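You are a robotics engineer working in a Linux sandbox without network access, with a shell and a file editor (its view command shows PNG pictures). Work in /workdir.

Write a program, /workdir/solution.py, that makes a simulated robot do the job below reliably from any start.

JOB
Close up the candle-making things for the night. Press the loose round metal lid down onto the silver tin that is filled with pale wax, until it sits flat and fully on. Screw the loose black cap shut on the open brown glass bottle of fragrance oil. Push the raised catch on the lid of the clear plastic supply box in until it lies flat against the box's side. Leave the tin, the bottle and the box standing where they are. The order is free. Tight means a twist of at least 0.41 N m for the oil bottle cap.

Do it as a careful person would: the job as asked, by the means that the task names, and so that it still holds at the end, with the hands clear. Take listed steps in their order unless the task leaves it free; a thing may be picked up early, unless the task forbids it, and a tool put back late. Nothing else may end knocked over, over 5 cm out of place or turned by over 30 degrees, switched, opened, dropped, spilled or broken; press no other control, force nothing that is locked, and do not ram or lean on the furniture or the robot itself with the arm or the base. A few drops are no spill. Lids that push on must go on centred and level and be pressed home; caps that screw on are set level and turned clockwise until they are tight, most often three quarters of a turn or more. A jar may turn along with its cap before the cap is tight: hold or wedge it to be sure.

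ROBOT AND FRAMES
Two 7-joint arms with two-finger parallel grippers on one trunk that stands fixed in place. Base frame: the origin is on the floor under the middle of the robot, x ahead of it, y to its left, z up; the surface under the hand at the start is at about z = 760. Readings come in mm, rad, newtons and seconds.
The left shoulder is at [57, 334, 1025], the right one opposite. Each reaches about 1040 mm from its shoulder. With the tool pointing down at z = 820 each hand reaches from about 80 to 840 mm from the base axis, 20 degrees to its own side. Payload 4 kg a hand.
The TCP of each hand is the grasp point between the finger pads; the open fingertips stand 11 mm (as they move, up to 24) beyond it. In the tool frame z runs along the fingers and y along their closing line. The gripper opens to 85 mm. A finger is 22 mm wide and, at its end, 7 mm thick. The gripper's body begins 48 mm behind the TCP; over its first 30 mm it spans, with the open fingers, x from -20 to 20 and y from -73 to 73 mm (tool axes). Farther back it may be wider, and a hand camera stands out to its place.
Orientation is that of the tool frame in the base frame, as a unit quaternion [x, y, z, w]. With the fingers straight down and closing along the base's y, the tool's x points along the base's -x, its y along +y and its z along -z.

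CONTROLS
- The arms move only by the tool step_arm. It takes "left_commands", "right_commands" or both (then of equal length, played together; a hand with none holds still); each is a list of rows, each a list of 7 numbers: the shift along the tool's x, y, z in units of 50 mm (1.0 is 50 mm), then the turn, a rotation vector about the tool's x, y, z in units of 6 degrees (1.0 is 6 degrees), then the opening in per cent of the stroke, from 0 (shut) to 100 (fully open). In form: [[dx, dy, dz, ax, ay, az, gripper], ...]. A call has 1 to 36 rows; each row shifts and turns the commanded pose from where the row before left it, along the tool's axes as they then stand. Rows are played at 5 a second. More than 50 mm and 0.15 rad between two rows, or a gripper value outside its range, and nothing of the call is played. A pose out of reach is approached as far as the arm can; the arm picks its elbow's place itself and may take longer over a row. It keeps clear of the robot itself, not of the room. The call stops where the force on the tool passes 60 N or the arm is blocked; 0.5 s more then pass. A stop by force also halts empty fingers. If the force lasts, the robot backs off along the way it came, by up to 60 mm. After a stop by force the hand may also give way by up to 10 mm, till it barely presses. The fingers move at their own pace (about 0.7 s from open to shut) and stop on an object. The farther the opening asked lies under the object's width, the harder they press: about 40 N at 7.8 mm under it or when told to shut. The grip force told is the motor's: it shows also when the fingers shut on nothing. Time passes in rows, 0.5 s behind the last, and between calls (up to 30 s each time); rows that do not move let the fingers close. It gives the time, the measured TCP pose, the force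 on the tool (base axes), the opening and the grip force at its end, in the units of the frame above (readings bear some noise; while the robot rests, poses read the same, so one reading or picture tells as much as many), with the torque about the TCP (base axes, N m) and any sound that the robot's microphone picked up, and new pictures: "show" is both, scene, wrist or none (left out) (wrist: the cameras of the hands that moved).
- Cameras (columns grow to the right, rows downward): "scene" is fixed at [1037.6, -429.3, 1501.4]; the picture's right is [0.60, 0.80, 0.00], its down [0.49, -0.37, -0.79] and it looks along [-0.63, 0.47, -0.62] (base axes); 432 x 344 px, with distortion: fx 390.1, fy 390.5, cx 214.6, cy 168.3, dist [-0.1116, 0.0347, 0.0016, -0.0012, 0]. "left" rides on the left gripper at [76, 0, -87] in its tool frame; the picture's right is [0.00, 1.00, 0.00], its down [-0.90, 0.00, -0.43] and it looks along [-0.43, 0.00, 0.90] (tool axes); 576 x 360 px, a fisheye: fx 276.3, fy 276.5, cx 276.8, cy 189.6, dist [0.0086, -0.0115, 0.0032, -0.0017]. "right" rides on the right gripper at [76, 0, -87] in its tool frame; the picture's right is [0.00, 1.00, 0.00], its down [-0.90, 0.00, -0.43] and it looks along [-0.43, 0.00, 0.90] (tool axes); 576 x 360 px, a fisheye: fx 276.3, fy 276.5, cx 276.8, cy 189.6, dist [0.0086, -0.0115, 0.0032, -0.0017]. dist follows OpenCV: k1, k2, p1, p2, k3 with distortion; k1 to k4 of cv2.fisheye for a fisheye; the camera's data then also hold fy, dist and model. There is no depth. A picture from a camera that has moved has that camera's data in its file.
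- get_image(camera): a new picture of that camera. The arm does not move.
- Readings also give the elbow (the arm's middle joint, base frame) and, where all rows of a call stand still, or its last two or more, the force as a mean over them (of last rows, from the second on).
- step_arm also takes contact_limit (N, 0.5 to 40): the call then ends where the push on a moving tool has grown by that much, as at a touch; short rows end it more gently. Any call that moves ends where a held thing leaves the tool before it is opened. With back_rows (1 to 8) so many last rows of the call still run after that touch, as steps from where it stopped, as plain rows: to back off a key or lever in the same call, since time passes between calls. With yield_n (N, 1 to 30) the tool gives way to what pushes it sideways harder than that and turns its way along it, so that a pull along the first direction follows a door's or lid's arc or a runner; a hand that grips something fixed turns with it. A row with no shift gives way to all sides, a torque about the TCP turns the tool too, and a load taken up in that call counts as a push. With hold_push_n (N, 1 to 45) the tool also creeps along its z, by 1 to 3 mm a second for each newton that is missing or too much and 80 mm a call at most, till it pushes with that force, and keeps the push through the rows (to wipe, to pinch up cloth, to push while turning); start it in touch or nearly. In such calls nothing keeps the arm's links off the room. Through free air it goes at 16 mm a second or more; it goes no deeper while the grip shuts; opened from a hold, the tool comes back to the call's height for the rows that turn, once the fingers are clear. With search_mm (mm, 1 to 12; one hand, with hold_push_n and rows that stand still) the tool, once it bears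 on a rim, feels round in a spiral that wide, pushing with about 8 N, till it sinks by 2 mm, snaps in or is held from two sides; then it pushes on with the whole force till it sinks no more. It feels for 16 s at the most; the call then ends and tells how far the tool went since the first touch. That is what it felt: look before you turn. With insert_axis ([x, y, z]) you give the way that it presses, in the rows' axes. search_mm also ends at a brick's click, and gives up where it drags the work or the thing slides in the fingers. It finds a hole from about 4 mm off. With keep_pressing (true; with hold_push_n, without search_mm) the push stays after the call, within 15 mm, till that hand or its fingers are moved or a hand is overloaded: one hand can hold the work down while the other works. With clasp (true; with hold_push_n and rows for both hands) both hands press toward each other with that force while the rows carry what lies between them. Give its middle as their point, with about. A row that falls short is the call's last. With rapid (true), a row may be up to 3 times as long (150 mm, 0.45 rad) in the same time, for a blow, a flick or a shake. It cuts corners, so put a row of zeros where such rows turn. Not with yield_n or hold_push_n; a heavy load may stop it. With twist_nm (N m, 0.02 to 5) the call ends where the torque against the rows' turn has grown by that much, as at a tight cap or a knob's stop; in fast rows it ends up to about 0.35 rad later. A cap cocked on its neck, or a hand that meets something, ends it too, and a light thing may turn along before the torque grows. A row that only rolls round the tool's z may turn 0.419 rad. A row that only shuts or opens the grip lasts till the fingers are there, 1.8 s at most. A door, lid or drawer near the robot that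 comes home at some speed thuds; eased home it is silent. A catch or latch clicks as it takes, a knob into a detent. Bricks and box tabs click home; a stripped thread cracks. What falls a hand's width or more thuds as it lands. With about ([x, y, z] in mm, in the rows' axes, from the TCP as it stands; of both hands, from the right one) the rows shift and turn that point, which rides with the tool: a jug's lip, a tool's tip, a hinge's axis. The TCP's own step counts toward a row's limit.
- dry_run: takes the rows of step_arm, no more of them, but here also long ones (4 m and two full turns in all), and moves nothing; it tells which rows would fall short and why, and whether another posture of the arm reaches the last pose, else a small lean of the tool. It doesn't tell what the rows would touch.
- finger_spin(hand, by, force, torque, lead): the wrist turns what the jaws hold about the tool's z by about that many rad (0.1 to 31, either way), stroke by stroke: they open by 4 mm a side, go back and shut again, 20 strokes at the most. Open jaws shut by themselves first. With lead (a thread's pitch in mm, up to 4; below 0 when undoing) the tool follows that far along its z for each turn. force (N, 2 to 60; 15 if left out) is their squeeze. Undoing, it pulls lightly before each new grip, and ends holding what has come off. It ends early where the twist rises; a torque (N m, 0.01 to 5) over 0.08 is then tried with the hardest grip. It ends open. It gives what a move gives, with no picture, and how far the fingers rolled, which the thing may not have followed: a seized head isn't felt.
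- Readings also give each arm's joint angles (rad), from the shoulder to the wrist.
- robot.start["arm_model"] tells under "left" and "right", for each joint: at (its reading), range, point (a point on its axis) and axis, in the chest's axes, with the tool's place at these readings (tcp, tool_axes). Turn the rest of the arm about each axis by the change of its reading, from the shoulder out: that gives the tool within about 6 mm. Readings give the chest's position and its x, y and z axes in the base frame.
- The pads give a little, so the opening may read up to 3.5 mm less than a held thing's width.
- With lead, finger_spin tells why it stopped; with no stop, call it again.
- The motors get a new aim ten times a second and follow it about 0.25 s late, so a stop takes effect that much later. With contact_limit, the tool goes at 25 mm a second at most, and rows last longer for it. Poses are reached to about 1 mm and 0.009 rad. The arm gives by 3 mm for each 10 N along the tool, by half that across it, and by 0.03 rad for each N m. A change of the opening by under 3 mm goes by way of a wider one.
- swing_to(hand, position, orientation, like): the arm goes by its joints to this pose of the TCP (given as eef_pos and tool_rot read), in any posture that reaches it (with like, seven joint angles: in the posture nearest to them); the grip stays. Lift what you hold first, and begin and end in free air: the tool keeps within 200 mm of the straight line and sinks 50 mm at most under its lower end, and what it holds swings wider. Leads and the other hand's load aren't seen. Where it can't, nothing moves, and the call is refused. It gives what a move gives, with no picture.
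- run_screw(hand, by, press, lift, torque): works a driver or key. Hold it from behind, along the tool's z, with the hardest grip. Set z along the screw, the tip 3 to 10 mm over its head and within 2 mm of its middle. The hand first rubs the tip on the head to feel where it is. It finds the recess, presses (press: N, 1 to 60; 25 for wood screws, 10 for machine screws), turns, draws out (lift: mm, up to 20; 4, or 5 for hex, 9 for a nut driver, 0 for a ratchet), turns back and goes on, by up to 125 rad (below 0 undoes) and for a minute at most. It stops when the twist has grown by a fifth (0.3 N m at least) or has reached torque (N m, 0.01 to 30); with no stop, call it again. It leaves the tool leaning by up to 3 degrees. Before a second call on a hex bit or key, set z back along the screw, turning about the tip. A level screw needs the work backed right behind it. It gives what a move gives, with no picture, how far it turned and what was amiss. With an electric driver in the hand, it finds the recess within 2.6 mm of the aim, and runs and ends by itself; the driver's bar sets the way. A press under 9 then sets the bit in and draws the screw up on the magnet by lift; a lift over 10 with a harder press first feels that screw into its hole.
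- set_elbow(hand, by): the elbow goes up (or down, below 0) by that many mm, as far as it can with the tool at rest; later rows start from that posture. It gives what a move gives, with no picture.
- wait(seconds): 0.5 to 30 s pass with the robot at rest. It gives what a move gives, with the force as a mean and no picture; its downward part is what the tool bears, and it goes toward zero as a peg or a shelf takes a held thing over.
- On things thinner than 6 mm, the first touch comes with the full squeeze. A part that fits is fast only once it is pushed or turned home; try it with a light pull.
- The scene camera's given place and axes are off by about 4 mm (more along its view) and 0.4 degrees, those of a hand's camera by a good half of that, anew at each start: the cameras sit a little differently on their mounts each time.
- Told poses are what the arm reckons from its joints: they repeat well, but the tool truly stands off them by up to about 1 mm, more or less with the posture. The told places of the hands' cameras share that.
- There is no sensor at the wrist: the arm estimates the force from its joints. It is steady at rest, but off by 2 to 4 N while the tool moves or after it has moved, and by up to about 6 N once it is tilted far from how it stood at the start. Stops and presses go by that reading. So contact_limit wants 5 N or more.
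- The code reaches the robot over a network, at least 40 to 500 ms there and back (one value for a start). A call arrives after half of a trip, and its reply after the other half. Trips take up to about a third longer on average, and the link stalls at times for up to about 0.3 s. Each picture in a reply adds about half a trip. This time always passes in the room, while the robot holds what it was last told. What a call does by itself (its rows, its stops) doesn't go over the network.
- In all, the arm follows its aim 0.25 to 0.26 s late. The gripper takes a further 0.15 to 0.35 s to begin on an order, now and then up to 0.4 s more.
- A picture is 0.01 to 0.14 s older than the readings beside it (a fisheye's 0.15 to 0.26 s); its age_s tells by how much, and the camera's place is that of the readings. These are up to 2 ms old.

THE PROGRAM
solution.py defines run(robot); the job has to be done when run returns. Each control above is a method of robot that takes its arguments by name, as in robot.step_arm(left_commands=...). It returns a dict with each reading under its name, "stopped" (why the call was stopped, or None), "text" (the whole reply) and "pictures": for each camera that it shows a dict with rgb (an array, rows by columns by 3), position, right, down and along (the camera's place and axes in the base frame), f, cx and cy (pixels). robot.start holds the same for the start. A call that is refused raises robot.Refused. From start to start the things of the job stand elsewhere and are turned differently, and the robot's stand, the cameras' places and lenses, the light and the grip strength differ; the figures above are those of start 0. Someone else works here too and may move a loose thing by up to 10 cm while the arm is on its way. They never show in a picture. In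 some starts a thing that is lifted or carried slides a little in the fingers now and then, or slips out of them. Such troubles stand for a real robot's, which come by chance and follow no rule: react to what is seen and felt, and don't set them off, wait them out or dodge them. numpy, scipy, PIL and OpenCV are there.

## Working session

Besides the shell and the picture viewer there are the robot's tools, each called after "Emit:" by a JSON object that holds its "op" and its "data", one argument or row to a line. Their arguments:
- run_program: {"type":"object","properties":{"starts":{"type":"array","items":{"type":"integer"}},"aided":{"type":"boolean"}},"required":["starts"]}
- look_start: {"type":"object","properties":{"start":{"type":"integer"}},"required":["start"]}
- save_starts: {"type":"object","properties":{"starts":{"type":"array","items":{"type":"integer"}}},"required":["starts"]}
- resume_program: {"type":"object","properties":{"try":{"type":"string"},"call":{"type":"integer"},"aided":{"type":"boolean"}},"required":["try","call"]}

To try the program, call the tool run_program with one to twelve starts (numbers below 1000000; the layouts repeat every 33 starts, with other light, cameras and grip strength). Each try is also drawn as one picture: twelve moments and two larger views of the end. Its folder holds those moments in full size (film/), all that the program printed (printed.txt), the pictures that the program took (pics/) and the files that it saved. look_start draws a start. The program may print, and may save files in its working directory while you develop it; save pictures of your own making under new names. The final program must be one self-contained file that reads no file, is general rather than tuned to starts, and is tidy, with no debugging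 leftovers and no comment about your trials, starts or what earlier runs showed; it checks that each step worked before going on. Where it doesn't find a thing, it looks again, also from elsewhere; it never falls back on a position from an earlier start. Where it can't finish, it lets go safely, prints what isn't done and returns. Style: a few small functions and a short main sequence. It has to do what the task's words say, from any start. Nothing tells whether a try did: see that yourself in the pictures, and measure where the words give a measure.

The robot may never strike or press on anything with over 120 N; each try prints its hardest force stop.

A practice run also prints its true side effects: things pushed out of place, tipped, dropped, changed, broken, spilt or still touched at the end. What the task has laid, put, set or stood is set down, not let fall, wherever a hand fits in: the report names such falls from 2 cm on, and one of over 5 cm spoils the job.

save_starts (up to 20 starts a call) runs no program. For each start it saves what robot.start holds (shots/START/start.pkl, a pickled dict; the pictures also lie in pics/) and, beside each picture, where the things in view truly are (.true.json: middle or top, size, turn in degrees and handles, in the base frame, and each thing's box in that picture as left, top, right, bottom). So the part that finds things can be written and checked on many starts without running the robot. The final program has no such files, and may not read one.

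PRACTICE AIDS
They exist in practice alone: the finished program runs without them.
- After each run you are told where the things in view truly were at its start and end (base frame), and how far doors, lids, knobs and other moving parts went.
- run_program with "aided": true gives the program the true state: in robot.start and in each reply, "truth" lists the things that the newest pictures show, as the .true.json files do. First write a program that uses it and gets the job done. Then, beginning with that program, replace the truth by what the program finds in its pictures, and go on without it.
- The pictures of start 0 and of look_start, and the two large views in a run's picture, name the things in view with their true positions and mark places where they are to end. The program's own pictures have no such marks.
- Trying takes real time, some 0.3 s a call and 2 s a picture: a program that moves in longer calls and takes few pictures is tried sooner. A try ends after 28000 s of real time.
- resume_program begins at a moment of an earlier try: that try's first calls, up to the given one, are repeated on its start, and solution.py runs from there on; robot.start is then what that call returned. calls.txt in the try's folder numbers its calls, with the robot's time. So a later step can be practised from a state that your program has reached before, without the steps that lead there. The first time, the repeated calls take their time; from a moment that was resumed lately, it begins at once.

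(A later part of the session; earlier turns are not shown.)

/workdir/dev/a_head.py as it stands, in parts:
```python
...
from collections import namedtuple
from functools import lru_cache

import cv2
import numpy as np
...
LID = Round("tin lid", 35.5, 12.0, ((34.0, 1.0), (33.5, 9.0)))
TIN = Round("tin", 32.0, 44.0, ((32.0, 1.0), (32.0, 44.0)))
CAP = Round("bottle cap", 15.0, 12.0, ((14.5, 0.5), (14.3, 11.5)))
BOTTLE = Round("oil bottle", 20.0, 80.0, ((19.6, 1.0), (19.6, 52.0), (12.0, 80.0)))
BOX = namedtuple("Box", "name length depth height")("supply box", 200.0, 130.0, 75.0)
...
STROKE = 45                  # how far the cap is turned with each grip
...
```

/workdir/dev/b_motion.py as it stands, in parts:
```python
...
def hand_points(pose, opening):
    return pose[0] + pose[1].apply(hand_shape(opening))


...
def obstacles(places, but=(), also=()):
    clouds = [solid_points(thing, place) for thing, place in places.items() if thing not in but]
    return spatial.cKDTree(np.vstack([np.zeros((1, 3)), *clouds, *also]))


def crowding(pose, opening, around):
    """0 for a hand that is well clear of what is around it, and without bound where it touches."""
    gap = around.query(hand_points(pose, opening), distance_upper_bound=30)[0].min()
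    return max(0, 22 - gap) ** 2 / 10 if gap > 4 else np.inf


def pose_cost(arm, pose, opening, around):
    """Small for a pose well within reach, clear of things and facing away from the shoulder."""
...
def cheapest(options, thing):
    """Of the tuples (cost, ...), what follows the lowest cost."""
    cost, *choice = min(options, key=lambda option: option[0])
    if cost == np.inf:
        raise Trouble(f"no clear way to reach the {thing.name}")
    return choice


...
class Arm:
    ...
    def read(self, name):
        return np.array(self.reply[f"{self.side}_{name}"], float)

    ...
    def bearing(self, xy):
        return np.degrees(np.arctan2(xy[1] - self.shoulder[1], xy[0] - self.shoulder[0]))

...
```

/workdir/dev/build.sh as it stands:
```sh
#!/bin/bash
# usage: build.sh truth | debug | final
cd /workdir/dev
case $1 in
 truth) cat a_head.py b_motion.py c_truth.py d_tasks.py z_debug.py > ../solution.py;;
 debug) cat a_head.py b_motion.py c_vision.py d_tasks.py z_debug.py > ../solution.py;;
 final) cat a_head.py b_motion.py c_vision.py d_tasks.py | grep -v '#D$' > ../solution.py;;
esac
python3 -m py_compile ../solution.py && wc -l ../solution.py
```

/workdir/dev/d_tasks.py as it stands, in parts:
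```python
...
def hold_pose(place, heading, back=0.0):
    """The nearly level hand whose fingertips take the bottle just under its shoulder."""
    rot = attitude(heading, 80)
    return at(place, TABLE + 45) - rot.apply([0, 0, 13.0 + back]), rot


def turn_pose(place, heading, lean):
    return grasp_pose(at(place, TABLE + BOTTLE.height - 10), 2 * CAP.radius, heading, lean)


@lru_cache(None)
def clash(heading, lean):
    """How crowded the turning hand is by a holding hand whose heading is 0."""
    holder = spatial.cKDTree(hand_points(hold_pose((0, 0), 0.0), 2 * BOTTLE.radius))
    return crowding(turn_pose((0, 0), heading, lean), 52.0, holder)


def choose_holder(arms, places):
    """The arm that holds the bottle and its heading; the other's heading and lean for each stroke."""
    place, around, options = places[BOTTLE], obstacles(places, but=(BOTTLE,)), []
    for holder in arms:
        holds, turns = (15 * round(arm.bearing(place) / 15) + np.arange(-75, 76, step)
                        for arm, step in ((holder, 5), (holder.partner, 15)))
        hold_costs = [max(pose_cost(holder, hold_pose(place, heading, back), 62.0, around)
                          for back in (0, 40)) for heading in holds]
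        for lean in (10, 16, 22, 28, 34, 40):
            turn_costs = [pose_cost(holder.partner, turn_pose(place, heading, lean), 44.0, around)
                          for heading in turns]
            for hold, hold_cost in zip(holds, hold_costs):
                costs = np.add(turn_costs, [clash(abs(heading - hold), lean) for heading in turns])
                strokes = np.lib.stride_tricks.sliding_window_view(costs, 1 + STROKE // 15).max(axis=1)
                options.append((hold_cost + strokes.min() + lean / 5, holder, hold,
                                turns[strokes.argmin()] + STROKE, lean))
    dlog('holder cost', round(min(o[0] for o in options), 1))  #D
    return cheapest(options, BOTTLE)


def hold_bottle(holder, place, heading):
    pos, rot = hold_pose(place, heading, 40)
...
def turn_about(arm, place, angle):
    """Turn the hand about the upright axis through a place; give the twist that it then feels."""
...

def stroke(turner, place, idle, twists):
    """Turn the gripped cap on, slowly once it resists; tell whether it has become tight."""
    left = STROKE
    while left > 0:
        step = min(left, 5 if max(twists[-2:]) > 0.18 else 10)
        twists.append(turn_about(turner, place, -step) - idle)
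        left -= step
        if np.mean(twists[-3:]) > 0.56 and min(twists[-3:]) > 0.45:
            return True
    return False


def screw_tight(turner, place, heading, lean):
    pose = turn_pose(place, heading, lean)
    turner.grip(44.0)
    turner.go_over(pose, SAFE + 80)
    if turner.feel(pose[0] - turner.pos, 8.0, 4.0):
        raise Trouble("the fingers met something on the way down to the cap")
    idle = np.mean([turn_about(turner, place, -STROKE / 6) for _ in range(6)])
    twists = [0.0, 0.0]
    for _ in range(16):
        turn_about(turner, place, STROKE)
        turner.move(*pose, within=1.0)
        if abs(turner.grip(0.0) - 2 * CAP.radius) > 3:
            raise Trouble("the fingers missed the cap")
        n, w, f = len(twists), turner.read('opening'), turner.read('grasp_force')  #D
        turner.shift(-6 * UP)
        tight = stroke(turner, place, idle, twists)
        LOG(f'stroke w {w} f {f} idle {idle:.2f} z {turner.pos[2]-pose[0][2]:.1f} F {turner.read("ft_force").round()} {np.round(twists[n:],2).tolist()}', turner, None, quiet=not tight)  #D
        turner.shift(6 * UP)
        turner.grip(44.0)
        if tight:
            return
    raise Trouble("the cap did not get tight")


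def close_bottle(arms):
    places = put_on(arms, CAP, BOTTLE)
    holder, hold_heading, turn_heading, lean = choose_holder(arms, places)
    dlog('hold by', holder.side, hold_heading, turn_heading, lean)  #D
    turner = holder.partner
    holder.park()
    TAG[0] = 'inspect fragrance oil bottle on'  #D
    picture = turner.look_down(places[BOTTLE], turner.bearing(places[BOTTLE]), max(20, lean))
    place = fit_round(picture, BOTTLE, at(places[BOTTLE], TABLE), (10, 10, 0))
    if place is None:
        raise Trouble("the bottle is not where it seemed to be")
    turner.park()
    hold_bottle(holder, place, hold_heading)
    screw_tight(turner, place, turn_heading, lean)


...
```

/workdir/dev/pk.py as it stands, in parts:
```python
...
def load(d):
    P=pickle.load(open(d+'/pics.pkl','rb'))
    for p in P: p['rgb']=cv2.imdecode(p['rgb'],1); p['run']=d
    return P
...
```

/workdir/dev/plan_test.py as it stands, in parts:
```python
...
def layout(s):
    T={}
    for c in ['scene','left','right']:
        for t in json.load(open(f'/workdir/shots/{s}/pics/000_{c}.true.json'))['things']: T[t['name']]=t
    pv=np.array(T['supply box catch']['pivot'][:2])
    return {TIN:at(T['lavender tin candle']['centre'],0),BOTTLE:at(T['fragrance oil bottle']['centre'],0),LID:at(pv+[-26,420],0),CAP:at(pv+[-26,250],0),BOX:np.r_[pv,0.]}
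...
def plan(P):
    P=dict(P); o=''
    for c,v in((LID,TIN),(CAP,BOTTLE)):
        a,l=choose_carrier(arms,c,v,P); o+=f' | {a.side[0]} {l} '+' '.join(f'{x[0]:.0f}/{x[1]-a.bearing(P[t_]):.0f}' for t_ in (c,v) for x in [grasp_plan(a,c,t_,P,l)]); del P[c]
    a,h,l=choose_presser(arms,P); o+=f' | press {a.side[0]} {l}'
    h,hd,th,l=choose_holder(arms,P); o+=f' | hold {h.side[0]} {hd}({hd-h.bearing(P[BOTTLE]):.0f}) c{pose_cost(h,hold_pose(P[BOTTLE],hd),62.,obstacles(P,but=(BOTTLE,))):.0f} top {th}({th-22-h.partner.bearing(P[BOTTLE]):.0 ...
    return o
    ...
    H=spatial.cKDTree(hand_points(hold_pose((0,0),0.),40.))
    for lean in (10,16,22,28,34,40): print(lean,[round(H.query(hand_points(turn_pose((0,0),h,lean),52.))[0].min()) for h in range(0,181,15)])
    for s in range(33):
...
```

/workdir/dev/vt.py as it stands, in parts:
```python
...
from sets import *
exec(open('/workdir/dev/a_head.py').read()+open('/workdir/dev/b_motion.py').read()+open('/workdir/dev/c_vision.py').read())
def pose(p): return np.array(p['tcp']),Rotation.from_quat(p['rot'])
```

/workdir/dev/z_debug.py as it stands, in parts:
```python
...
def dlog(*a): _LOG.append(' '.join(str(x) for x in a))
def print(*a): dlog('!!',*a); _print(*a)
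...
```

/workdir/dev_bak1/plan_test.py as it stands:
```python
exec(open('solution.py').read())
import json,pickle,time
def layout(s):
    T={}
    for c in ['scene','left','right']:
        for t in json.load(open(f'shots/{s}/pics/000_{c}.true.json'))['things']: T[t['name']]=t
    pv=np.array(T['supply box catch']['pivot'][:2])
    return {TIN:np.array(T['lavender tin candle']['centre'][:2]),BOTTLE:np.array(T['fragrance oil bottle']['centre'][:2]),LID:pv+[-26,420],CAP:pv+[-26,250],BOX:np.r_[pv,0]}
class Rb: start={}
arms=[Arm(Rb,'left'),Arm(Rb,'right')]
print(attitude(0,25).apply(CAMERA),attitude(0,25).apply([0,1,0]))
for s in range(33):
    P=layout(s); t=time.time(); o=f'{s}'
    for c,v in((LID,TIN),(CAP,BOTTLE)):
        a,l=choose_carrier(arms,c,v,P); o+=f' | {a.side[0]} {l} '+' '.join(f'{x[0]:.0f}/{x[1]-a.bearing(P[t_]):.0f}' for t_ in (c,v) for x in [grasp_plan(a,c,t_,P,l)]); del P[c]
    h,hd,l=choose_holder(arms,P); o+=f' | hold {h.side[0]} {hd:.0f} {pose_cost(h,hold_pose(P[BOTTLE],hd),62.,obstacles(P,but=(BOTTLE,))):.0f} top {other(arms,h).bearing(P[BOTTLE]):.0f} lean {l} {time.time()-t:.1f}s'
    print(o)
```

```bash
cd /workdir; ls dev_bak1 runs; grep -n "" dev_bak1/d_tasks.py | sed -n 90,230p; cat dev_bak1/a_head.py
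```

```text
dev_bak1:
a_head.py
b_motion.py
build.sh
c_truth.py
c_vision.py
cal.pkl
d_tasks.py
data.py
e1.py
e10.py
e2.py
e3.py
e4.py
e5.py
e6.py
e7.py
e8.py
e9.py
geo.py
k1.py
lib.py
mont.py
mont2.py
pk.py
plan_test.py
scene0.png
scene1.png
scene2.png
sets.py
show.py
t.py
t2.py
t3.py
v.png
v1.py
v2.png
v2.py
v3.py
vt.py
wr.png
z_debug.py

runs:
002_start1
004_start3
005_start3
006_start7
007_start7
008_start7
009_start7
010_start11
011_start0
012_start0
012_start1
013_start1
014_start10
014_start11
014_start12
014_start13
014_start2
014_start3
014_start4
014_start5
014_start6
014_start7
014_start8
014_start9
015_start5
016_start5
017_start5
018_start5
019_start5
90:    for arm in arms:
91:        for lean in (8, 14, 20, 26, 32):
92:            cost, heading = best_heading(arm, point, lambda h: [tip_pose(point, attitude(h, lean), -1)],
93:                                         0.0, around)
94:            options.append((cost + lean / 4, arm, heading, lean))
95:    return cheapest(options, TIN)
96:
97:
98:def press_lid(arm, xy, heading, lean):
99:    """Press in the middle, then all round; give how high the lid stands at each spot."""
100:    middle, heights = at(xy, TABLE + TIN.height + 4), []
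101:    spots = [0 * UP] + [19 * level(heading + turn) for turn in (180, 90, 270, 0)]
102:    arm.grip(0.0)
103:    arm.go_over(tip_pose(middle, attitude(heading, lean), -1))
104:    for spot, force in zip(spots, (25.0, 15.0, 15.0, 15.0, 15.0)):
105:        pos, rot = tip_pose(middle + spot, attitude(heading, lean), -1)
106:        arm.move(pos + 14 * UP, rot)
107:        arm.feel(-(20 + force) * UP, force, 3.0)
108:        heights.append(arm.pos[2] - pos[2])
109:        arm.shift(12 * UP)
110:    arm.let_go()
111:    return np.array(heights)
112:
113:
114:def close_tin(arms, places):
115:    need(places, TIN)
116:    if LID in places:
117:        put_on(arms, LID, TIN, places, force=14.0)
118:    arm, heading, lean = choose_presser(arms, at(places[TIN], TABLE + TIN.height),
119:                                        obstacles(places, but=(TIN,)))
120:    other(arms, arm).park()
121:    xy, _ = inspect(arm, LID, places[TIN], attitude(heading, 20), tag=' on')
122:    heights = press_lid(arm, xy, heading, lean)
123:    dlog('heights', arm.side, lean, np.round(heights, 1))  #D
124:    inspect(arm, LID, xy, attitude(heading, 20), tag=' pressed'); dlog(_brief())  #D
125:    if np.abs(heights).max() > 3 or np.ptp(heights[1:]) > 2:
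126:        raise Trouble("the lid does not sit flat and fully on")
127:
128:
129:# ---------------------------------------------------------------- the bottle
130:
131:def hold_pose(xy, heading, back=0.0):
132:    """The nearly level hand whose fingertips take the bottle's body."""
133:    rot = attitude(heading, 78)
134:    return at(xy, TABLE + 33) - rot.apply([0, 0, 8.0 + back]), rot
135:
136:
137:def turn_pose(xy, heading, lean):
138:    return grasp_pose(at(xy, TABLE + BOTTLE.height - 10), 2 * CAP.radius, heading, lean)
139:
140:
141:def choose_holder(arms, places):
142:    xy, around, options = places[BOTTLE], obstacles(places, but=(BOTTLE,)), []
143:    for holder in arms:
144:        cost, heading = best_heading(holder, xy, lambda h: [hold_pose(xy, h), hold_pose(xy, h, 40)],
145:                                     62.0, around)
146:        turner = other(arms, holder)
147:        middle = turner.bearing(xy)
148:        crowded = max(0, 40 - holder.outward * (middle - heading)) / 3
149:        for lean in (10, 16, 22, 28, 34, 40):
150:            effort = max(pose_cost(turner, turn_pose(xy, middle + turn, lean), 44.0, around)
151:                         for turn in (-30, 30))
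152:            options.append((cost + effort + crowded + lean / 5, holder, heading, lean))
153:    return cheapest(options, BOTTLE)
154:
155:
156:def hold_bottle(holder, xy, heading):
157:    pos, rot = hold_pose(xy, heading, 40)
158:    holder.grip(62.0)
159:    holder.swing((at(pos - 60 * level(heading), 1000.0), rot), LEVEL_POSTURE)
160:    holder.go_over((pos, rot))
161:    seen, _ = spot_thing(holder, BOTTLE, xy, ' side')
162:    if np.linalg.norm(seen - xy) > 6:
163:        raise Trouble("the bottle has been moved")
164:    if (holder.feel(pos - holder.pos, 10.0, 5.0)
165:            or holder.feel(hold_pose(xy, heading)[0] - holder.pos, 10.0, 5.0)):
166:        raise Trouble("the holding hand met something")
167:    holder.move(*hold_pose(xy, heading), within=1.0)
168:    if abs(holder.grip(0.0) - 2 * BOTTLE.radius) > 4:
169:        raise Trouble("the fingers missed the bottle")
170:
171:
172:def turn_about(arm, xy, angle):
173:    """Turn the hand about the upright axis through xy; give the twist that it then feels."""
174:    axis, count = at(xy, 0.0), int(np.ceil(abs(angle) / 5.0))
175:    turns = [Rotation.from_euler("z", angle * k / count, degrees=True) for k in range(1, count + 1)]
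176:    if arm.follow([(axis + turn.apply(arm.pos - axis), turn * arm.rot) for turn in turns]):
177:        raise Trouble(f"the turning hand was stopped: {arm.reply['stopped']}")
178:    return arm.read("torque")[2]
179:
180:
181:def stroke(turner, xy, idle, twists):
182:    """Turn the gripped cap on by 60 degrees; tell whether it has become tight."""
183:    left = 60
184:    while left > 0:
185:        step = 5 if max(twists[-2:]) > 0.18 else 10
186:        twists.append(turn_about(turner, xy, -step) - idle)
187:        left -= step
188:        if np.mean(twists[-3:]) > 0.56 and min(twists[-3:]) > 0.45:
189:            return True
190:    return False
191:
192:
193:def screw_tight(turner, xy, lean):
194:    pose = turn_pose(xy, turner.bearing(xy) + 30, lean)
195:    turner.grip(44.0)
196:    turner.go_over(pose)
197:    if turner.feel(pose[0] - turner.pos, 8.0, 4.0):
198:        raise Trouble("the fingers met something on the way down to the cap")
199:    idle = np.mean([turn_about(turner, xy, -10) for _ in range(6)])
200:    twists = [0.0, 0.0]
201:    for _ in range(12):
202:        turn_about(turner, xy, 60)
203:        turner.move(*pose, within=1.0)
204:        if abs(turner.grip(0.0) - 2 * CAP.radius) > 3:
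205:            raise Trouble("the fingers missed the cap")
206:        n, w, f = len(twists), turner.read('opening'), turner.read('grasp_force')  #D
207:        turner.shift(-6 * UP)
208:        tight = stroke(turner, xy, idle, twists)
209:        LOG(f'stroke w {w} f {f} idle {idle:.2f} z {turner.pos[2]-pose[0][2]:.1f} {np.round(twists[n:],2).tolist()}', turner, None, quiet=not tight)  #D
210:        turner.shift(6 * UP)
211:        turner.grip(44.0)
212:        if tight:
213:            return
214:    raise Trouble("the cap did not get tight")
215:
216:
217:def close_bottle(arms, places):
218:    need(places, BOTTLE)
219:    if CAP in places:
220:        put_on(arms, CAP, BOTTLE, places, force=6.0)
221:    holder, heading, lean = choose_holder(arms, places)
222:    dlog('hold by', holder.side, round(heading), lean)  #D
223:    turner = other(arms, holder)
224:    holder.park()
225:    xy, _ = inspect(turner, BOTTLE, places[BOTTLE], attitude(turner.bearing(places[BOTTLE]), 20), tag=' on')
226:    turner.park()
227:    hold_bottle(holder, xy, heading)
228:    screw_tight(turner, xy, lean)
229:    turner.park()
230:
"""Close up the candle-making things: lid on the tin, cap on the bottle, catch in."""
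from collections import namedtuple

import cv2
import numpy as np
from scipy import ndimage, optimize, signal, spatial
from scipy.spatial.transform import Rotation

# Lengths are in mm, angles in degrees, forces in N and twists in N m.
# Rings are the (radius, height) of the circles that can form a round thing's outline.
Round = namedtuple("Round", "name radius height rings")
LID = Round("tin lid", 35.5, 12.0, ((34.0, 1.0), (33.5, 9.0)))
TIN = Round("tin", 32.0, 44.0, ((32.0, 44.0),))
CAP = Round("bottle cap", 15.0, 12.0, ((14.5, 0.5), (14.3, 11.5)))
BOTTLE = Round("oil bottle", 20.0, 80.0, ((19.6, 1.0), (19.6, 52.0), (12.0, 80.0)))
BOX = namedtuple("Box", "name length depth height")("supply box", 200.0, 130.0, 75.0)
HINGE_HEIGHT = 52.0          # of the catch's hinge over the table

# Edges as (start, end, normal toward the paler side), for y >= 0. The box's are seen from
# the hinge, x into the box; the finger pads' are in the tool frame, with the fingers open.
BOX_EDGES = [((-3, 20, 0), (-3, 34, 0), (1, 0, 0)), ((-2, 35, 0), (1, 35, 0), (0, -1, 0)),
             ((1.5, 38, 0), (1.5, 80, 0), (1, 0, 0)), ((5, 0, 0), (5, 80, 0), (-1, 0, 0))]
TAB_EDGES = [((-16, 18.5, 0), (-5, 18.5, 0), (0, -1, 0)), ((-17.5, 0, 0), (-17.5, 17, 0), (1, 0, 0))]
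PAD_EDGES = [((-10.4, 42.5, -24), (-10.4, 42.5, 7), (-1, 0, 0)), ((11.6, 42.5, -24), (11.6, 42.5, 7), (1, 0, 0)),
             ((-7, 42.5, 10.5), (8, 42.5, 10.5), (0, 0, 1.5)), ((11.6, 43.5, -27), (11.6, 49.5, -27), (0, 0, 1))]
BOX_HEADINGS = np.arange(-40.0, 41.0, 5.0)
CELL = 1.5                   # of the map of the table
MAP = np.moveaxis(np.mgrid[400:1000:CELL, -480:560:CELL, 0:1][..., 0], 0, -1)

TABLE = 760.0
SAFE = TABLE + 100.0         # fingertips and what they carry travel at this height
UP = np.array([0.0, 0.0, 1.0])
CAMERA = np.array([76.0, 0.0, -87.0])    # in the tool frame
WRIST = np.array([0.0, 0.0, -309.5])
OPEN = 85.0
PARKED = (480.0, 320.0)
LOOKOUTS = [[(590.0, 70.0), PARKED], [(450.0, 120.0), (640.0, 260.0), PARKED]]
UPRIGHT_POSTURE = [0.1, 0.6, -0.4, 1.3, 0.4, 0.8, -0.4]
LEVEL_POSTURE = [0.0, 1.2, -0.5, 1.8, 0.3, -1.2, 0.3]


class Trouble(Exception):
    """A step did not work out; it may be tried again."""
```

```bash
cd /workdir; python3 - <<'E'
import pickle
s=pickle.load(open('shots/0/start.pkl','rb'))
print(s.keys())
import json
for k,v in s['arm_model']['left'].items(): print(k,v)
E
ls runs/019* | head -30
```

```text
dict_keys(['stopped', 'text', 'time', 'left_eef_pos', 'left_tool_rot', 'left_ft_force', 'left_torque', 'left_opening', 'left_grasp_force', 'left_joint angles', 'left_elbow', 'right_eef_pos', 'right_tool_rot', 'right_ft_force', 'right_torque', 'right_opening', 'right_grasp_force', 'right_joint angles', 'right_elbow', 'chest position', 'chest axes', 'pictures', 'arm_model'])
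at [-0.59743, 0.1021, 0.15691, 1.71967, -0.01606, 1.32052, -2.38447]
range [[-3.05433, 3.05433], [-2.19911, 2.19911], [-3.05433, 3.05433], [0.03491, 2.53073], [-3.05433, 3.05433], [-2.04204, 2.04204], [-3.05433, 3.05433]]
point [[60.0, 330.0, -128.4], [57.0, 334.4, 0.0], [71.1, 351.8, 209.3], [93.2, 359.2, 418.5], [244.3, 493.3, 366.9], [319.0, 563.7, 340.7], [319.1, 563.7, 173.3]]
axis [[0.0, 0.0, -1.0], [-0.5625, 0.8268, 0.0], [0.0842, 0.0573, 0.9948], [-0.6841, 0.7292, 0.0159], [0.704, 0.6658, -0.2471], [-0.6871, 0.7266, 0.0003], [0.0003, 0.0006, -1.0]]
slides [False, False, False, False, False, False, False]
tcp [319.2, 563.8, 31.2]
tool_axes [[-1.0, -0.0004, -0.0003], [-0.0004, 1.0, 0.0006], [0.0003, 0.0006, -1.0]]
calls.txt
film
film.png
hand.pkl
pics
printed.txt
solution.py
```

```bash
cd /workdir; cat > dev/p2.py <<'E'
exec(open('/workdir/dev/plan_test.py').read().split("if __name__")[0])
for s in range(33):
    P=layout(s); del P[LID],P[CAP]
    place,around=P[BOTTLE],obstacles(P,but=(BOTTLE,))
    o=f"{s} B{place[:2].round()} T{P[TIN][:2].round()} X{P[BOX][:2].round()}"
    for a in arms:
        hs=[h for h in range(-130,131,5) if max(pose_cost(a,hold_pose(place,h,b),62.,around) for b in (0,40))<15]
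        ts={l:[h for h in range(-130,131,5) if pose_cost(a,turn_pose(place,h,l),44.,around)<15] for l in (10,25,40)}
        def rng(x):
            if not x: return '-'
            r=[];st=x[0]
            for p,q in zip(x,x[1:]+[999]):
                if q!=p+5: r.append(f'{st}..{p}'); st=q
            return ','.join(r)
        o+=f"\n    {a.side[0]} b{a.bearing(place):.0f} hold {rng(hs)} turn "+' | '.join(rng(v) for v in ts.values())
    print(o)
E
python3 dev/p2.py; ls runs/014_start7; cat runs/014_start7/printed.txt | head -40
```

```text
0 B[741.  -8.] T[673. 145.] X[ 606. -220.]
    l b-27 hold -25..15 turn - | -85..30 | -90..40
    r b25 hold -25..15 turn - | -35..85 | -40..90
1 B[737.  42.] T[782. 227.] X[ 706. -220.]
    l b-23 hold -75..45 turn -60..15 | -90..45 | -95..50
    r b29 hold -30..60 turn - | -20..80 | -30..90
2 B[710.  97.] T[748. 189.] X[ 656. -220.]
    l b-20 hold -25..55 turn -110..70 | -105..65 | -105..65
    r b33 hold -25..60 turn - | -15..80 | -25..95
3 B[588. -75.] T[712.  35.] X[ 606. -220.]
    l b-38 hold -95..5 turn -130..80 | -130..60 | -125..50
    r b26 hold -60..0 turn -130..130 | -115..130 | -90..130
4 B[744. -38.] T[738. 269.] X[ 656. -220.]
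    l b-28 hold -75..0 turn - | -75..20 | -90..30
    r b23 hold -40..0 turn 5..45 | -40..85 | -45..90
5 B[603. -76.] T[795.  51.] X[ 656. -220.]
    l b-37 hold -110..35 turn -130..65 | -125..55 | -125..50
    r b25 hold -60..5,45..60 turn -130..130 | -105..130 | -85..130
6 B[635. -55.] T[715.  51.] X[ 606. -270.]
    l b-34 hold -65..30 turn -120..55 | -120..50 | -115..50
    r b26 hold -55..15 turn -130..130 | -85..130 | -70..125
7 B[782.  15.] T[783. 149.] X[ 706. -220.]
    l b-24 hold -30..25 turn - | -65..20 | -80..35
    r b26 hold -30..25 turn - | -10..60 | -30..80
8 B[599. -60.] T[727. 262.] X[ 656. -220.]
    l b-36 hold -100..40 turn -130..80 | -130..60 | -125..55
    r b27 hold -60..5,45..65 turn -130..130 | -100..130 | -80..130
9 B[731. -13.] T[795. 134.] X[ 706. -170.]
    l b-27 hold -70..-10 turn - | -85..30 | -95..40
    r b25 hold -40..-10 turn 0..50 | -40..90 | -45..95
10 B[819. 156.] T[828. 285.] X[ 706. -220.]
    l b-13 hold -30..45 turn - | -60..35 | -75..45
    r b33 hold -5..55 turn - | - | 20..50
11 B[718. -91.] T[765. 158.] X[ 706. -270.]
    l b-33 hold -80..10 turn - | -80..15 | -90..25
    r b20 hold -50..10 turn -60..100 | -60..100 | -60..100
12 B[621.  -7.] T[728. 180.] X[ 606. -170.]
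    l b-31 hold -95..0 turn -130..105 | -130..70 | -125..60
    r b30 hold -50..0 turn -115..130 | -75..130 | -65..125
13 B[640.  91.] T[721. 278.] X[ 656. -220.]
    l b-23 hold -85..-35,-10..60 turn -130..130 | -130..90 | -125..80
    r b36 hold -35..75 turn -25..95 | -40..110 | -40..110
14 B[795.  12.] T[582. 300.] X[ 656. -220.]
    l b-24 hold -80..-60,-45..25 turn - | -60..10 | -75..30
    r b25 hold -30..25 turn - | -5..55 | -25..75
15 B[693.  45.] T[724. 134.] X[ 656. -270.]
    l b-24 hold -20..50 turn -110..60 | -110..60 | -105..55
    r b31 hold -20..65 turn -5..65 | -35..95 | -40..100
16 B[ 834. -122.] T[688. 236.] X[ 706. -270.]
    l b-30 hold -70..-30 turn - | - | -50..-10
    r b15 hold -40..-35 turn - | -20..50 | -40..70
17 B[722.  57.] T[776. 194.] X[ 656. -220.]
    l b-23 hold -60..45 turn -85..40 | -95..50 | -100..55
    r b30 hold -30..50 turn - | -20..85 | -30..95
18 B[607.  74.] T[619. 248.] X[ 656. -270.]
    l b-25 hold -55..-45,-5..60 turn -130..130 | -130..100 | -130..80
    r b37 hold -35..85 turn -65..130 | -55..125 | -50..120
19 B[760. -89.] T[790.  66.] X[ 706. -270.]
    l b-31 hold -55..0 turn - | -55..-5 | -80..20
    r b19 hold -45..0 turn -10..50 | -45..85 | -50..90
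20 B[627. -65.] T[716. 150.] X[ 706. -170.]
    l b-35 hold -90..35 turn -125..55 | -120..50 | -115..45
    r b25 hold -55..10,40..70 turn -130..130 | -90..130 | -75..125
21 B[758.  95.] T[715. 297.] X[ 656. -220.]
    l b-19 hold -55..45 turn -55..15 | -85..50 | -90..50
    r b31 hold -20..50 turn - | 5..55 | -15..80
22 B[573. -85.] T[765. 165.] X[ 656. -170.]
    l b-39 hold -100..40 turn -130..85 | -130..60 | -130..50
    r b26 hold -65..0,55..75 turn -130..130 | -130..130 | -95..130
23 B[735. 138.] T[719. 301.] X[ 656. -170.]
    l b-16 hold -40..55 turn -95..60 | -95..65 | -95..65
    r b35 hold -15..55 turn - | 15..55 | -10..80
24 B[682.  25.] T[773. 334.] X[ 656. -170.]
    l b-26 hold -90..15 turn -115..60 | -110..60 | -110..55
    r b30 hold -40..20 turn -30..90 | -45..105 | -45..105
25 B[601. 117.] T[730. 218.] X[ 656. -220.]
    l b-22 hold -95..-45,5..65 turn -130..130 | -130..120 | -130..95
    r b40 hold -30..85 turn -35..115 | -40..120 | -40..120
26 B[692. -21.] T[776. 337.] X[ 656. -170.]
    l b-29 hold -95..-25 turn -85..25 | -100..45 | -105..45
    r b26 hold -45..-25 turn -50..100 | -55..105 | -55..105
27 B[745.  56.] T[774. 306.] X[ 656. -220.]
    l b-22 hold -75..45 turn -55..10 | -90..45 | -90..50
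    r b30 hold -30..45 turn - | -15..75 | -30..85
28 B[591.  40.] T[716. 232.] X[ 656. -270.]
    l b-29 hold -100..-50,-10..55 turn -130..130 | -130..95 | -130..80
    r b35 hold -45..85 turn -110..130 | -70..130 | -60..130
29 B[680.  20.] T[831. 289.] X[ 706. -170.]
    l b-27 hold -100..45 turn -115..60 | -110..55 | -110..55
    r b30 hold -40..45 turn -35..95 | -45..105 | -45..105
30 B[610. -28.] T[821. 356.] X[ 706. -170.]
    l b-33 hold -110..45 turn -130..100 | -130..65 | -125..60
    r b29 hold -55..15,45..85 turn -130..130 | -85..130 | -70..130
31 B[695.  38.] T[779. 188.] X[ 706. -270.]
    l b-25 hold -75..45 turn -105..55 | -105..55 | -105..55
    r b30 hold -35..75 turn -10..70 | -35..95 | -40..100
32 B[716. 181.] T[659. 288.] X[ 606. -220.]
    l b-13 hold 10..60 turn -125..95 | -105..80 | -100..75
    r b38 hold 10..60 turn - | 30..45 | -5..80
calls.txt
film
film.png
log.txt
pics
pics.pkl
printed.txt
solution.py
  MOVED tin [783. 149.] [709. 168.]
Trouble with pressing the lid on the tin: moved
Trouble with screwing the cap on the bottle: the left hand fell 3 mm short
  MOVED tin lid [685. 188.] [669. 220.]
Trouble with pressing the lid on the tin: moved
  MOVED tin lid [685. 188.] [669. 220.]
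Trouble with pressing the lid on the tin: moved
Not done: pressing the lid on the tin
```

View /workdir/runs/014_start7/film.png

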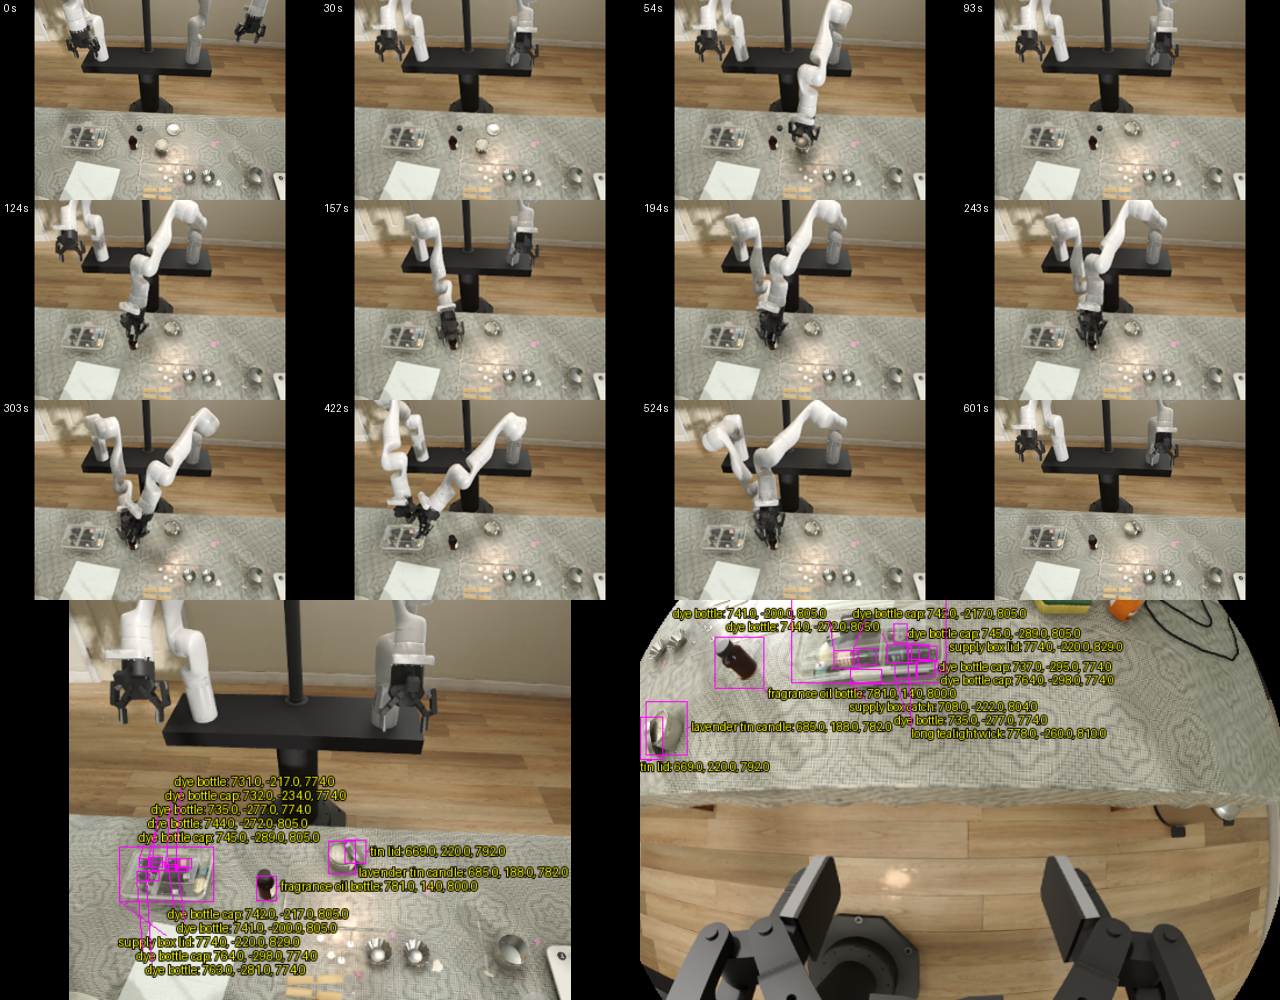

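```bash
cd /workdir; python3 - <<'E'
import re
p='dev/d_tasks.py'; s=open(p).read()
a=s.index('@lru_cache(None)\ndef clash'); b=s.index('def hold_bottle')
s=s[:a]+'''@lru_cache(None)
def clash(apart, lean):
    """How crowded the turning hand is by the holding one, with their headings so far apart."""
    holder = spatial.cKDTree(hand_points(hold_pose((0, 0), 0.0), 2 * BOTTLE.radius))
    return crowding(turn_pose((0, 0), apart, lean), 44.0, holder) if 15 <= apart <= 180 else np.inf


def choose_holder(arms, places):
    """The holding arm and its heading; the other's first heading, lean and turn for each stroke."""
    place, around, options = places[BOTTLE], obstacles(places, but=(BOTTLE,)), []
    for holder in arms:
        holds, turns = (5 * round(arm.bearing(place) / 5) + np.arange(-75, 76, 5)
                        for arm in (holder, holder.partner))
        hold_costs = [max(pose_cost(holder, hold_pose(place, heading, back), 62.0, around)
                          for back in (0, 40)) for heading in holds]
        for lean in (8, 16, 24, 32, 40):
            turn_costs = [pose_cost(holder.partner, turn_pose(place, heading, lean), 44.0, around)
                          for heading in turns]
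            for (hold, hold_cost), sweep in product(zip(holds, hold_costs), (45, 30, 20)):
                costs = np.add(turn_costs, [clash(apart, lean) for apart in holder.outward * (turns - hold)])
                strokes = np.lib.stride_tricks.sliding_window_view(costs, 1 + sweep // 5).max(axis=1)
                options.append((hold_cost + strokes.min() + lean / 5 + 300 / sweep, holder, hold,
                                turns[strokes.argmin()] + sweep, lean, sweep))
    dlog('holder cost', round(min(o[0] for o in options), 1))  #D
    return cheapest(options, BOTTLE)


'''+s[b:]
s=s.replace('''def stroke(turner, place, idle, twists):
    """Turn the gripped cap on, slowly once it resists; tell whether it has become tight."""
    left = STROKE
''','''def stroke(turner, place, left, idle, twists):
    """Turn the gripped cap on, slowly once it resists; tell whether it has become tight."""
''')
s=s.replace("def screw_tight(turner, place, heading, lean):","def screw_tight(turner, place, heading, lean, sweep):")
s=s.replace("-STROKE / 6) for _ in range(6)","-sweep / 6) for _ in range(6)")
s=s.replace("""    for _ in range(16):
        turn_about(turner, place, STROKE)""","""    for _ in range(720 // sweep):
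        turn_about(turner, place, sweep)""")
s=s.replace("stroke(turner, place, idle, twists)\n","stroke(turner, place, sweep, idle, twists)\n")
s=s.replace("holder, hold_heading, turn_heading, lean = choose","holder, hold_heading, turn_heading, lean, sweep = choose")
s=s.replace("hold_heading, turn_heading, lean)  #D","hold_heading, turn_heading, lean, sweep)  #D")
s=s.replace("screw_tight(turner, place, turn_heading, lean)","screw_tight(turner, place, turn_heading, lean, sweep)")
open(p,'w').write(s)
p='dev/a_head.py'; s=open(p).read()
s=re.sub(r'STROKE = 45.*\n','',s)
s=s.replace('from functools import lru_cache\n','from functools import lru_cache\nfrom itertools import product\n')
open(p,'w').write(s)
p='dev/plan_test.py'; s=open(p).read()
s=s.replace("h,hd,th,l=choose_holder","h,hd,th,l,sw=choose_holder").replace("top {th}({th-22-h.partner.bearing(P[BOTTLE]):.0f})","top {th-sw}..{th}({th-sw/2-h.partner.bearing(P[BOTTLE]):.0f})")
s=s.replace("for lean in (10,16,22,28,34,40): print(lean,[round(H.query(hand_points(turn_pose((0,0),h,lean),52.))[0].min()) for h in range(0,181,15)])","for lean in (0,8,16,24,32,40): print(lean,[round(H.query(hand_points(turn_pose((0,0),h,lean),44.))[0].min()) for h in range(0,131,5)])")
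open(p,'w').write(s)
E
dev/build.sh debug; python3 dev/plan_test.py
```

```text
925 ../solution.py
0 [15, 14, 14, 14, 14, 13, 12, 12, 11, 11, 11, 10, 10, 10, 9, 8, 6, 6, 6, 6, 5, 6, 7, 7, 9, 9, 10]
8 [11, 11, 10, 10, 10, 11, 11, 12, 12, 12, 11, 9, 8, 6, 5, 6, 6, 5, 5, 6, 7, 8, 10, 11, 11, 11, 12]
16 [3, 3, 4, 3, 2, 3, 5, 9, 8, 5, 3, 2, 2, 2, 2, 2, 3, 5, 6, 7, 9, 12, 12, 12, 12, 12, 13]
24 [1, 1, 2, 2, 2, 3, 2, 3, 3, 1, 2, 2, 2, 2, 2, 1, 3, 5, 7, 11, 12, 13, 12, 12, 12, 13, 13]
32 [1, 1, 1, 1, 1, 2, 2, 2, 2, 1, 2, 2, 2, 2, 3, 2, 4, 7, 11, 12, 13, 13, 13, 12, 13, 13, 13]
40 [1, 1, 1, 1, 2, 2, 2, 2, 2, 1, 1, 2, 2, 3, 1, 3, 8, 11, 11, 12, 13, 14, 13, 12, 13, 13, 13]
0  | l 20 0/0 0/0 | l 20 0/0 0/0 | press l 8 | hold l -15(12) c0 top 70..90(55) lean 40 37.7 1.2s
1  | l 20 0/0 0/0 | l 20 0/16 0/0 | press l 14 | hold l -60(-37) c1 top 35..80(29) lean 32 24.8 0.9s
2  | l 20 0/0 1/-32 | l 20 0/0 0/0 | press l 8 | hold r 55(22) c1 top -95..-50(-53) lean 16 22.6 1.0s
3  | l 20 0/0 0/0 | l 20 0/0 0/0 | press l 14 | hold l -80(-42) c2 top 55..100(51) lean 16 20.7 1.2s
4  | l 20 0/0 0/0 | r 20 0/0 0/0 | press l 8 | hold l -65(-37) c1 top 35..80(34) lean 24 23.5 0.9s
5  | l 26 0/0 0/0 | l 20 0/0 0/0 | press l 26 | hold l -80(-43) c2 top 55..100(52) lean 16 20.8 1.0s
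6  | l 20 0/0 0/0 | l 20 0/0 0/0 | press l 14 | hold l -55(-21) c1 top 50..95(47) lean 16 22.2 1.2s
7  | l 20 0/0 0/0 | l 26 0/0 0/0 | press l 20 | hold l -25(-1) c1 top 60..80(44) lean 40 37.6 0.8s
8  | l 20 0/0 0/0 | l 20 0/-8 0/0 | press l 8 | hold l -80(-44) c2 top 55..100(51) lean 16 20.8 1.0s
9  | l 20 0/0 0/0 | l 20 0/0 0/0 | press l 20 | hold l -60(-33) c1 top 40..85(37) lean 24 23.6 0.9s
10  | l 20 0/0 0/0 | l 26 0/0 0/0 | press l 20 | hold r 55(22) c1 top -75..-30(-39) lean 40 30.0 0.6s
11  | l 20 0/0 0/0 | r 20 1/-24 0/0 | press l 14 | hold l -80(-47) c2 top 50..95(52) lean 16 21.9 1.0s
12  | l 20 0/0 0/0 | l 20 0/0 0/0 | press l 8 | hold l -75(-44) c2 top 60..105(52) lean 16 20.9 1.0s
13  | l 20 0/0 0/0 | r 20 1/24 0/0 | press l 8 | hold l -80(-57) c3 top 55..100(41) lean 16 21.2 0.8s
14  | l 20 0/-8 0/0 | l 26 0/0 0/0 | press l 8 | hold l -75(-51) c3 top 20..65(17) lean 32 26.0 0.7s
15  | l 20 0/0 1/-24 | r 20 0/0 0/0 | press l 8 | hold r 60(29) c1 top -100..-55(-53) lean 16 22.4 0.9s
16  | l 20 3/56 0/0 | r 26 0/0 1/8 | press l 8 | hold l -60(-30) c4 top 25..70(32) lean 40 32.3 0.6s
17  | l 20 0/0 0/0 | l 20 0/0 0/0 | press l 14 | hold r 50(20) c0 top -95..-50(-50) lean 24 23.7 0.8s
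18  | l 20 2/-40 0/0 | r 20 0/0 0/0 | press l 8 | hold r 80(43) c2 top -100..-55(-52) lean 16 20.8 0.9s
19  | l 20 0/0 1/0 | r 20 0/0 0/0 | press l 20 | hold l -50(-19) c0 top 40..85(43) lean 32 25.7 0.7s
20  | l 20 0/0 0/0 | r 20 0/0 0/0 | press l 8 | hold l -80(-45) c2 top 55..100(52) lean 16 20.9 0.9s
21  | l 20 0/0 0/0 | l 20 0/0 0/0 | press l 8 | hold r 50(19) c2 top -85..-40(-44) lean 32 26.6 0.7s
22  | l 20 0/0 0/0 | l 20 0/0 0/0 | press l 14 | hold l -80(-41) c2 top 55..100(52) lean 16 20.6 0.9s
23  | l 20 0/0 0/0 | l 20 0/0 0/0 | press l 8 | hold r 50(15) c0 top -90..-45(-51) lean 24 24.4 0.8s
24  | l 20 0/0 0/0 | l 20 0/0 0/0 | press l 14 | hold l -85(-59) c3 top 50..95(43) lean 16 21.3 0.8s
25  | l 20 1/-32 0/0 | r 20 0/8 0/0 | press l 8 | hold r 85(45) c2 top -95..-50(-51) lean 16 20.8 0.9s
26  | l 20 0/0 0/0 | r 20 0/0 0/8 | press l 14 | hold l -80(-51) c2 top 55..100(51) lean 16 21.3 0.8s
27  | l 20 0/0 0/0 | l 20 0/0 0/0 | press l 14 | hold l -75(-53) c3 top 25..70(18) lean 24 24.4 0.7s
28  | l 20 0/0 0/0 | r 20 2/40 0/0 | press l 8 | hold r 75(40) c2 top -105..-60(-54) lean 16 20.6 0.9s
29  | l 20 0/0 0/0 | l 20 2/-48 0/0 | press l 20 | hold l -80(-53) c3 top 55..100(48) lean 16 21.3 0.8s
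30  | l 20 0/0 0/0 | l 20 0/0 0/0 | press l 20 | hold l -75(-42) c2 top 60..105(54) lean 16 20.8 0.8s
31  | l 20 0/0 0/0 | r 20 1/24 0/0 | press l 14 | hold r 75(45) c2 top -100..-55(-53) lean 16 21.8 0.8s
32  | l 20 0/0 0/0 | l 20 0/0 0/0 | press l 8 | hold r 55(17) c0 top -90..-45(-54) lean 24 23.7 0.8s
```

Emit:
{"op": "run_program", "data": {
  "starts": [0,3],
  "aided": true
}}

```text
start 0: the program ran to its end; ended at 549 s after 382 calls; force stops 0; side effects: none; picture: runs/020_start0/film.png
truly, at the start (base frame, mm): lavender tin candle middle [673.0, 145.0, 782.0], turned 113.0 degrees; fragrance oil bottle middle [741.0, -8.0, 800.0], turned 19.0 degrees; supply box catch middle [598.0, -220.0, 813.0], turned to 80.0 degrees (shut 0.0, open 80.0); dye bottle middle [638.0, -272.0, 805.0], turned -176.0 degrees; dye bottle cap middle [639.0, -289.0, 805.0], turned -176.0 degrees; supply box lid middle [669.0, -220.0, 829.0], turned to -0.0 degrees (shut 0.0, open 115.0); dye bottle cap middle [637.0, -217.0, 805.0], turned -178.0 degrees; dye bottle middle [637.0, -200.0, 805.0], turned -178.0 degrees; long tealight wick middle [672.0, -260.0, 810.0], turned -90.0 degrees; dye bottle middle [629.0, -277.0, 774.0], turned 3.0 degrees; dye bottle cap middle [630.0, -294.0, 774.0], turned 3.0 degrees; dye bottle cap middle [627.0, -233.0, 774.0], turned -178.0 degrees; long tealight wick middle [638.0, -148.0, 810.0], turned -90.0 degrees; dye bottle middle [627.0, -216.0, 774.0], turned -178.0 degrees; lift-out tray middle [670.0, -220.0, 804.0], turned -90.0 degrees; dye bottle cap middle [682.0, -198.0, 805.0], turned 12.0 degrees
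truly, at the end (base frame, mm): lavender tin candle middle [676.0, 144.0, 782.0], turned 114.0 degrees; fragrance oil bottle middle [741.0, -9.0, 800.0], turned 20.0 degrees; supply box catch middle [606.0, -222.0, 804.0], turned to -0.0 degrees (shut 0.0, open 80.0); dye bottle cap middle [642.0, -290.0, 805.0], turned -176.0 degrees; dye bottle middle [641.0, -273.0, 805.0], turned -176.0 degrees; supply box lid middle [672.0, -221.0, 829.0], turned to -0.0 degrees (shut 0.0, open 115.0); dye bottle cap middle [640.0, -218.0, 805.0], turned -178.0 degrees; dye bottle cap middle [633.0, -295.0, 774.0], turned 3.0 degrees; dye bottle middle [632.0, -278.0, 774.0], turned 3.0 degrees; dye bottle middle [639.0, -201.0, 805.0], turned -178.0 degrees; long tealight wick middle [675.0, -261.0, 810.0], turned -90.0 degrees; dye bottle cap middle [630.0, -234.0, 774.0], turned -178.0 degrees; dye bottle cap middle [660.0, -299.0, 774.0], turned 2.0 degrees; dye bottle middle [660.0, -282.0, 774.0], turned 2.0 degrees; dye bottle middle [629.0, -217.0, 774.0], turned -178.0 degrees; lift-out tray middle [673.0, -221.0, 804.0], turned -90.0 degrees
truly, parts that move: supply box catch turns from 0 (shut) to 80 (open) degrees: 80 at the start, -0 to 80 on the way, -0 at the end; supply box lid turns from 0 (shut) to 115 (open) degrees: -0 at the start, -0 to -0 on the way, -0 at the end
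Trouble with pressing the lid on the tin: the lid does not sit flat and fully on

start 3: the program ran to its end; ended at 580 s after 373 calls; force stops 0; side effects: none; picture: runs/020_start3/film.png
truly, at the start (base frame, mm): lavender tin candle middle [712.0, 35.0, 782.0], turned 123.0 degrees; fragrance oil bottle middle [588.0, -75.0, 800.0], turned -108.0 degrees; supply box catch middle [598.0, -220.0, 813.0], turned to 80.0 degrees (shut 0.0, open 80.0); dye bottle cap middle [639.0, -289.0, 805.0], turned -176.0 degrees; dye bottle middle [638.0, -272.0, 805.0], turned -176.0 degrees; tin lid middle [580.0, 200.0, 766.0], turned -90.0 degrees; supply box lid middle [669.0, -220.0, 829.0], turned to -0.0 degrees (shut 0.0, open 115.0); dye bottle cap middle [630.0, -294.0, 774.0], turned 3.0 degrees; dye bottle cap middle [637.0, -217.0, 805.0], turned -178.0 degrees; dye bottle middle [629.0, -277.0, 774.0], turned 3.0 degrees; long tealight wick middle [672.0, -260.0, 810.0], turned -90.0 degrees; oil bottle cap middle [580.0, 30.0, 766.0], turned -90.0 degrees; dye bottle cap middle [657.0, -298.0, 774.0], turned 2.0 degrees; dye bottle middle [637.0, -200.0, 805.0], turned -178.0 degrees; long tealight wick middle [700.0, -282.0, 810.0], turned -90.0 degrees; dye bottle middle [657.0, -281.0, 774.0], turned 2.0 degrees
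truly, at the end (base frame, mm): lavender tin candle middle [704.0, 40.0, 782.0], turned 123.0 degrees; fragrance oil bottle middle [591.0, -73.0, 800.0], turned -116.0 degrees; supply box catch middle [608.0, -223.0, 804.0], turned to -0.0 degrees (shut 0.0, open 80.0); dye bottle cap middle [645.0, -290.0, 805.0], turned -175.0 degrees; dye bottle middle [643.0, -273.0, 805.0], turned -175.0 degrees; dye bottle cap middle [642.0, -218.0, 805.0], turned -176.0 degrees; supply box lid middle [673.0, -221.0, 829.0], turned to -0.0 degrees (shut 0.0, open 115.0); dye bottle cap middle [636.0, -296.0, 774.0], turned 5.0 degrees; dye bottle middle [635.0, -279.0, 774.0], turned 5.0 degrees; dye bottle middle [640.0, -201.0, 805.0], turned -176.0 degrees; long tealight wick middle [677.0, -261.0, 810.0], turned -88.0 degrees; dye bottle cap middle [632.0, -235.0, 774.0], turned -176.0 degrees; dye bottle cap middle [664.0, -299.0, 774.0], turned 4.0 degrees; dye bottle middle [631.0, -218.0, 774.0], turned -176.0 degrees; dye bottle middle [662.0, -282.0, 774.0], turned 4.0 degrees; lift-out tray middle [674.0, -221.0, 804.0], turned -88.0 degrees
truly, parts that move: supply box catch turns from 0 (shut) to 80 (open) degrees: 80 at the start, -0 to 80 on the way, -0 at the end; supply box lid turns from 0 (shut) to 115 (open) degrees: -0 at the start, -0 to -0 on the way, -0 at the end
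Trouble with pressing the lid on the tin: the lid does not sit flat and fully on
Trouble with pressing the lid on the tin: the lid does not sit flat and fully on
Trouble with pressing the lid on the tin: the lid does not sit flat and fully on
Not done: pressing the lid on the tin
```

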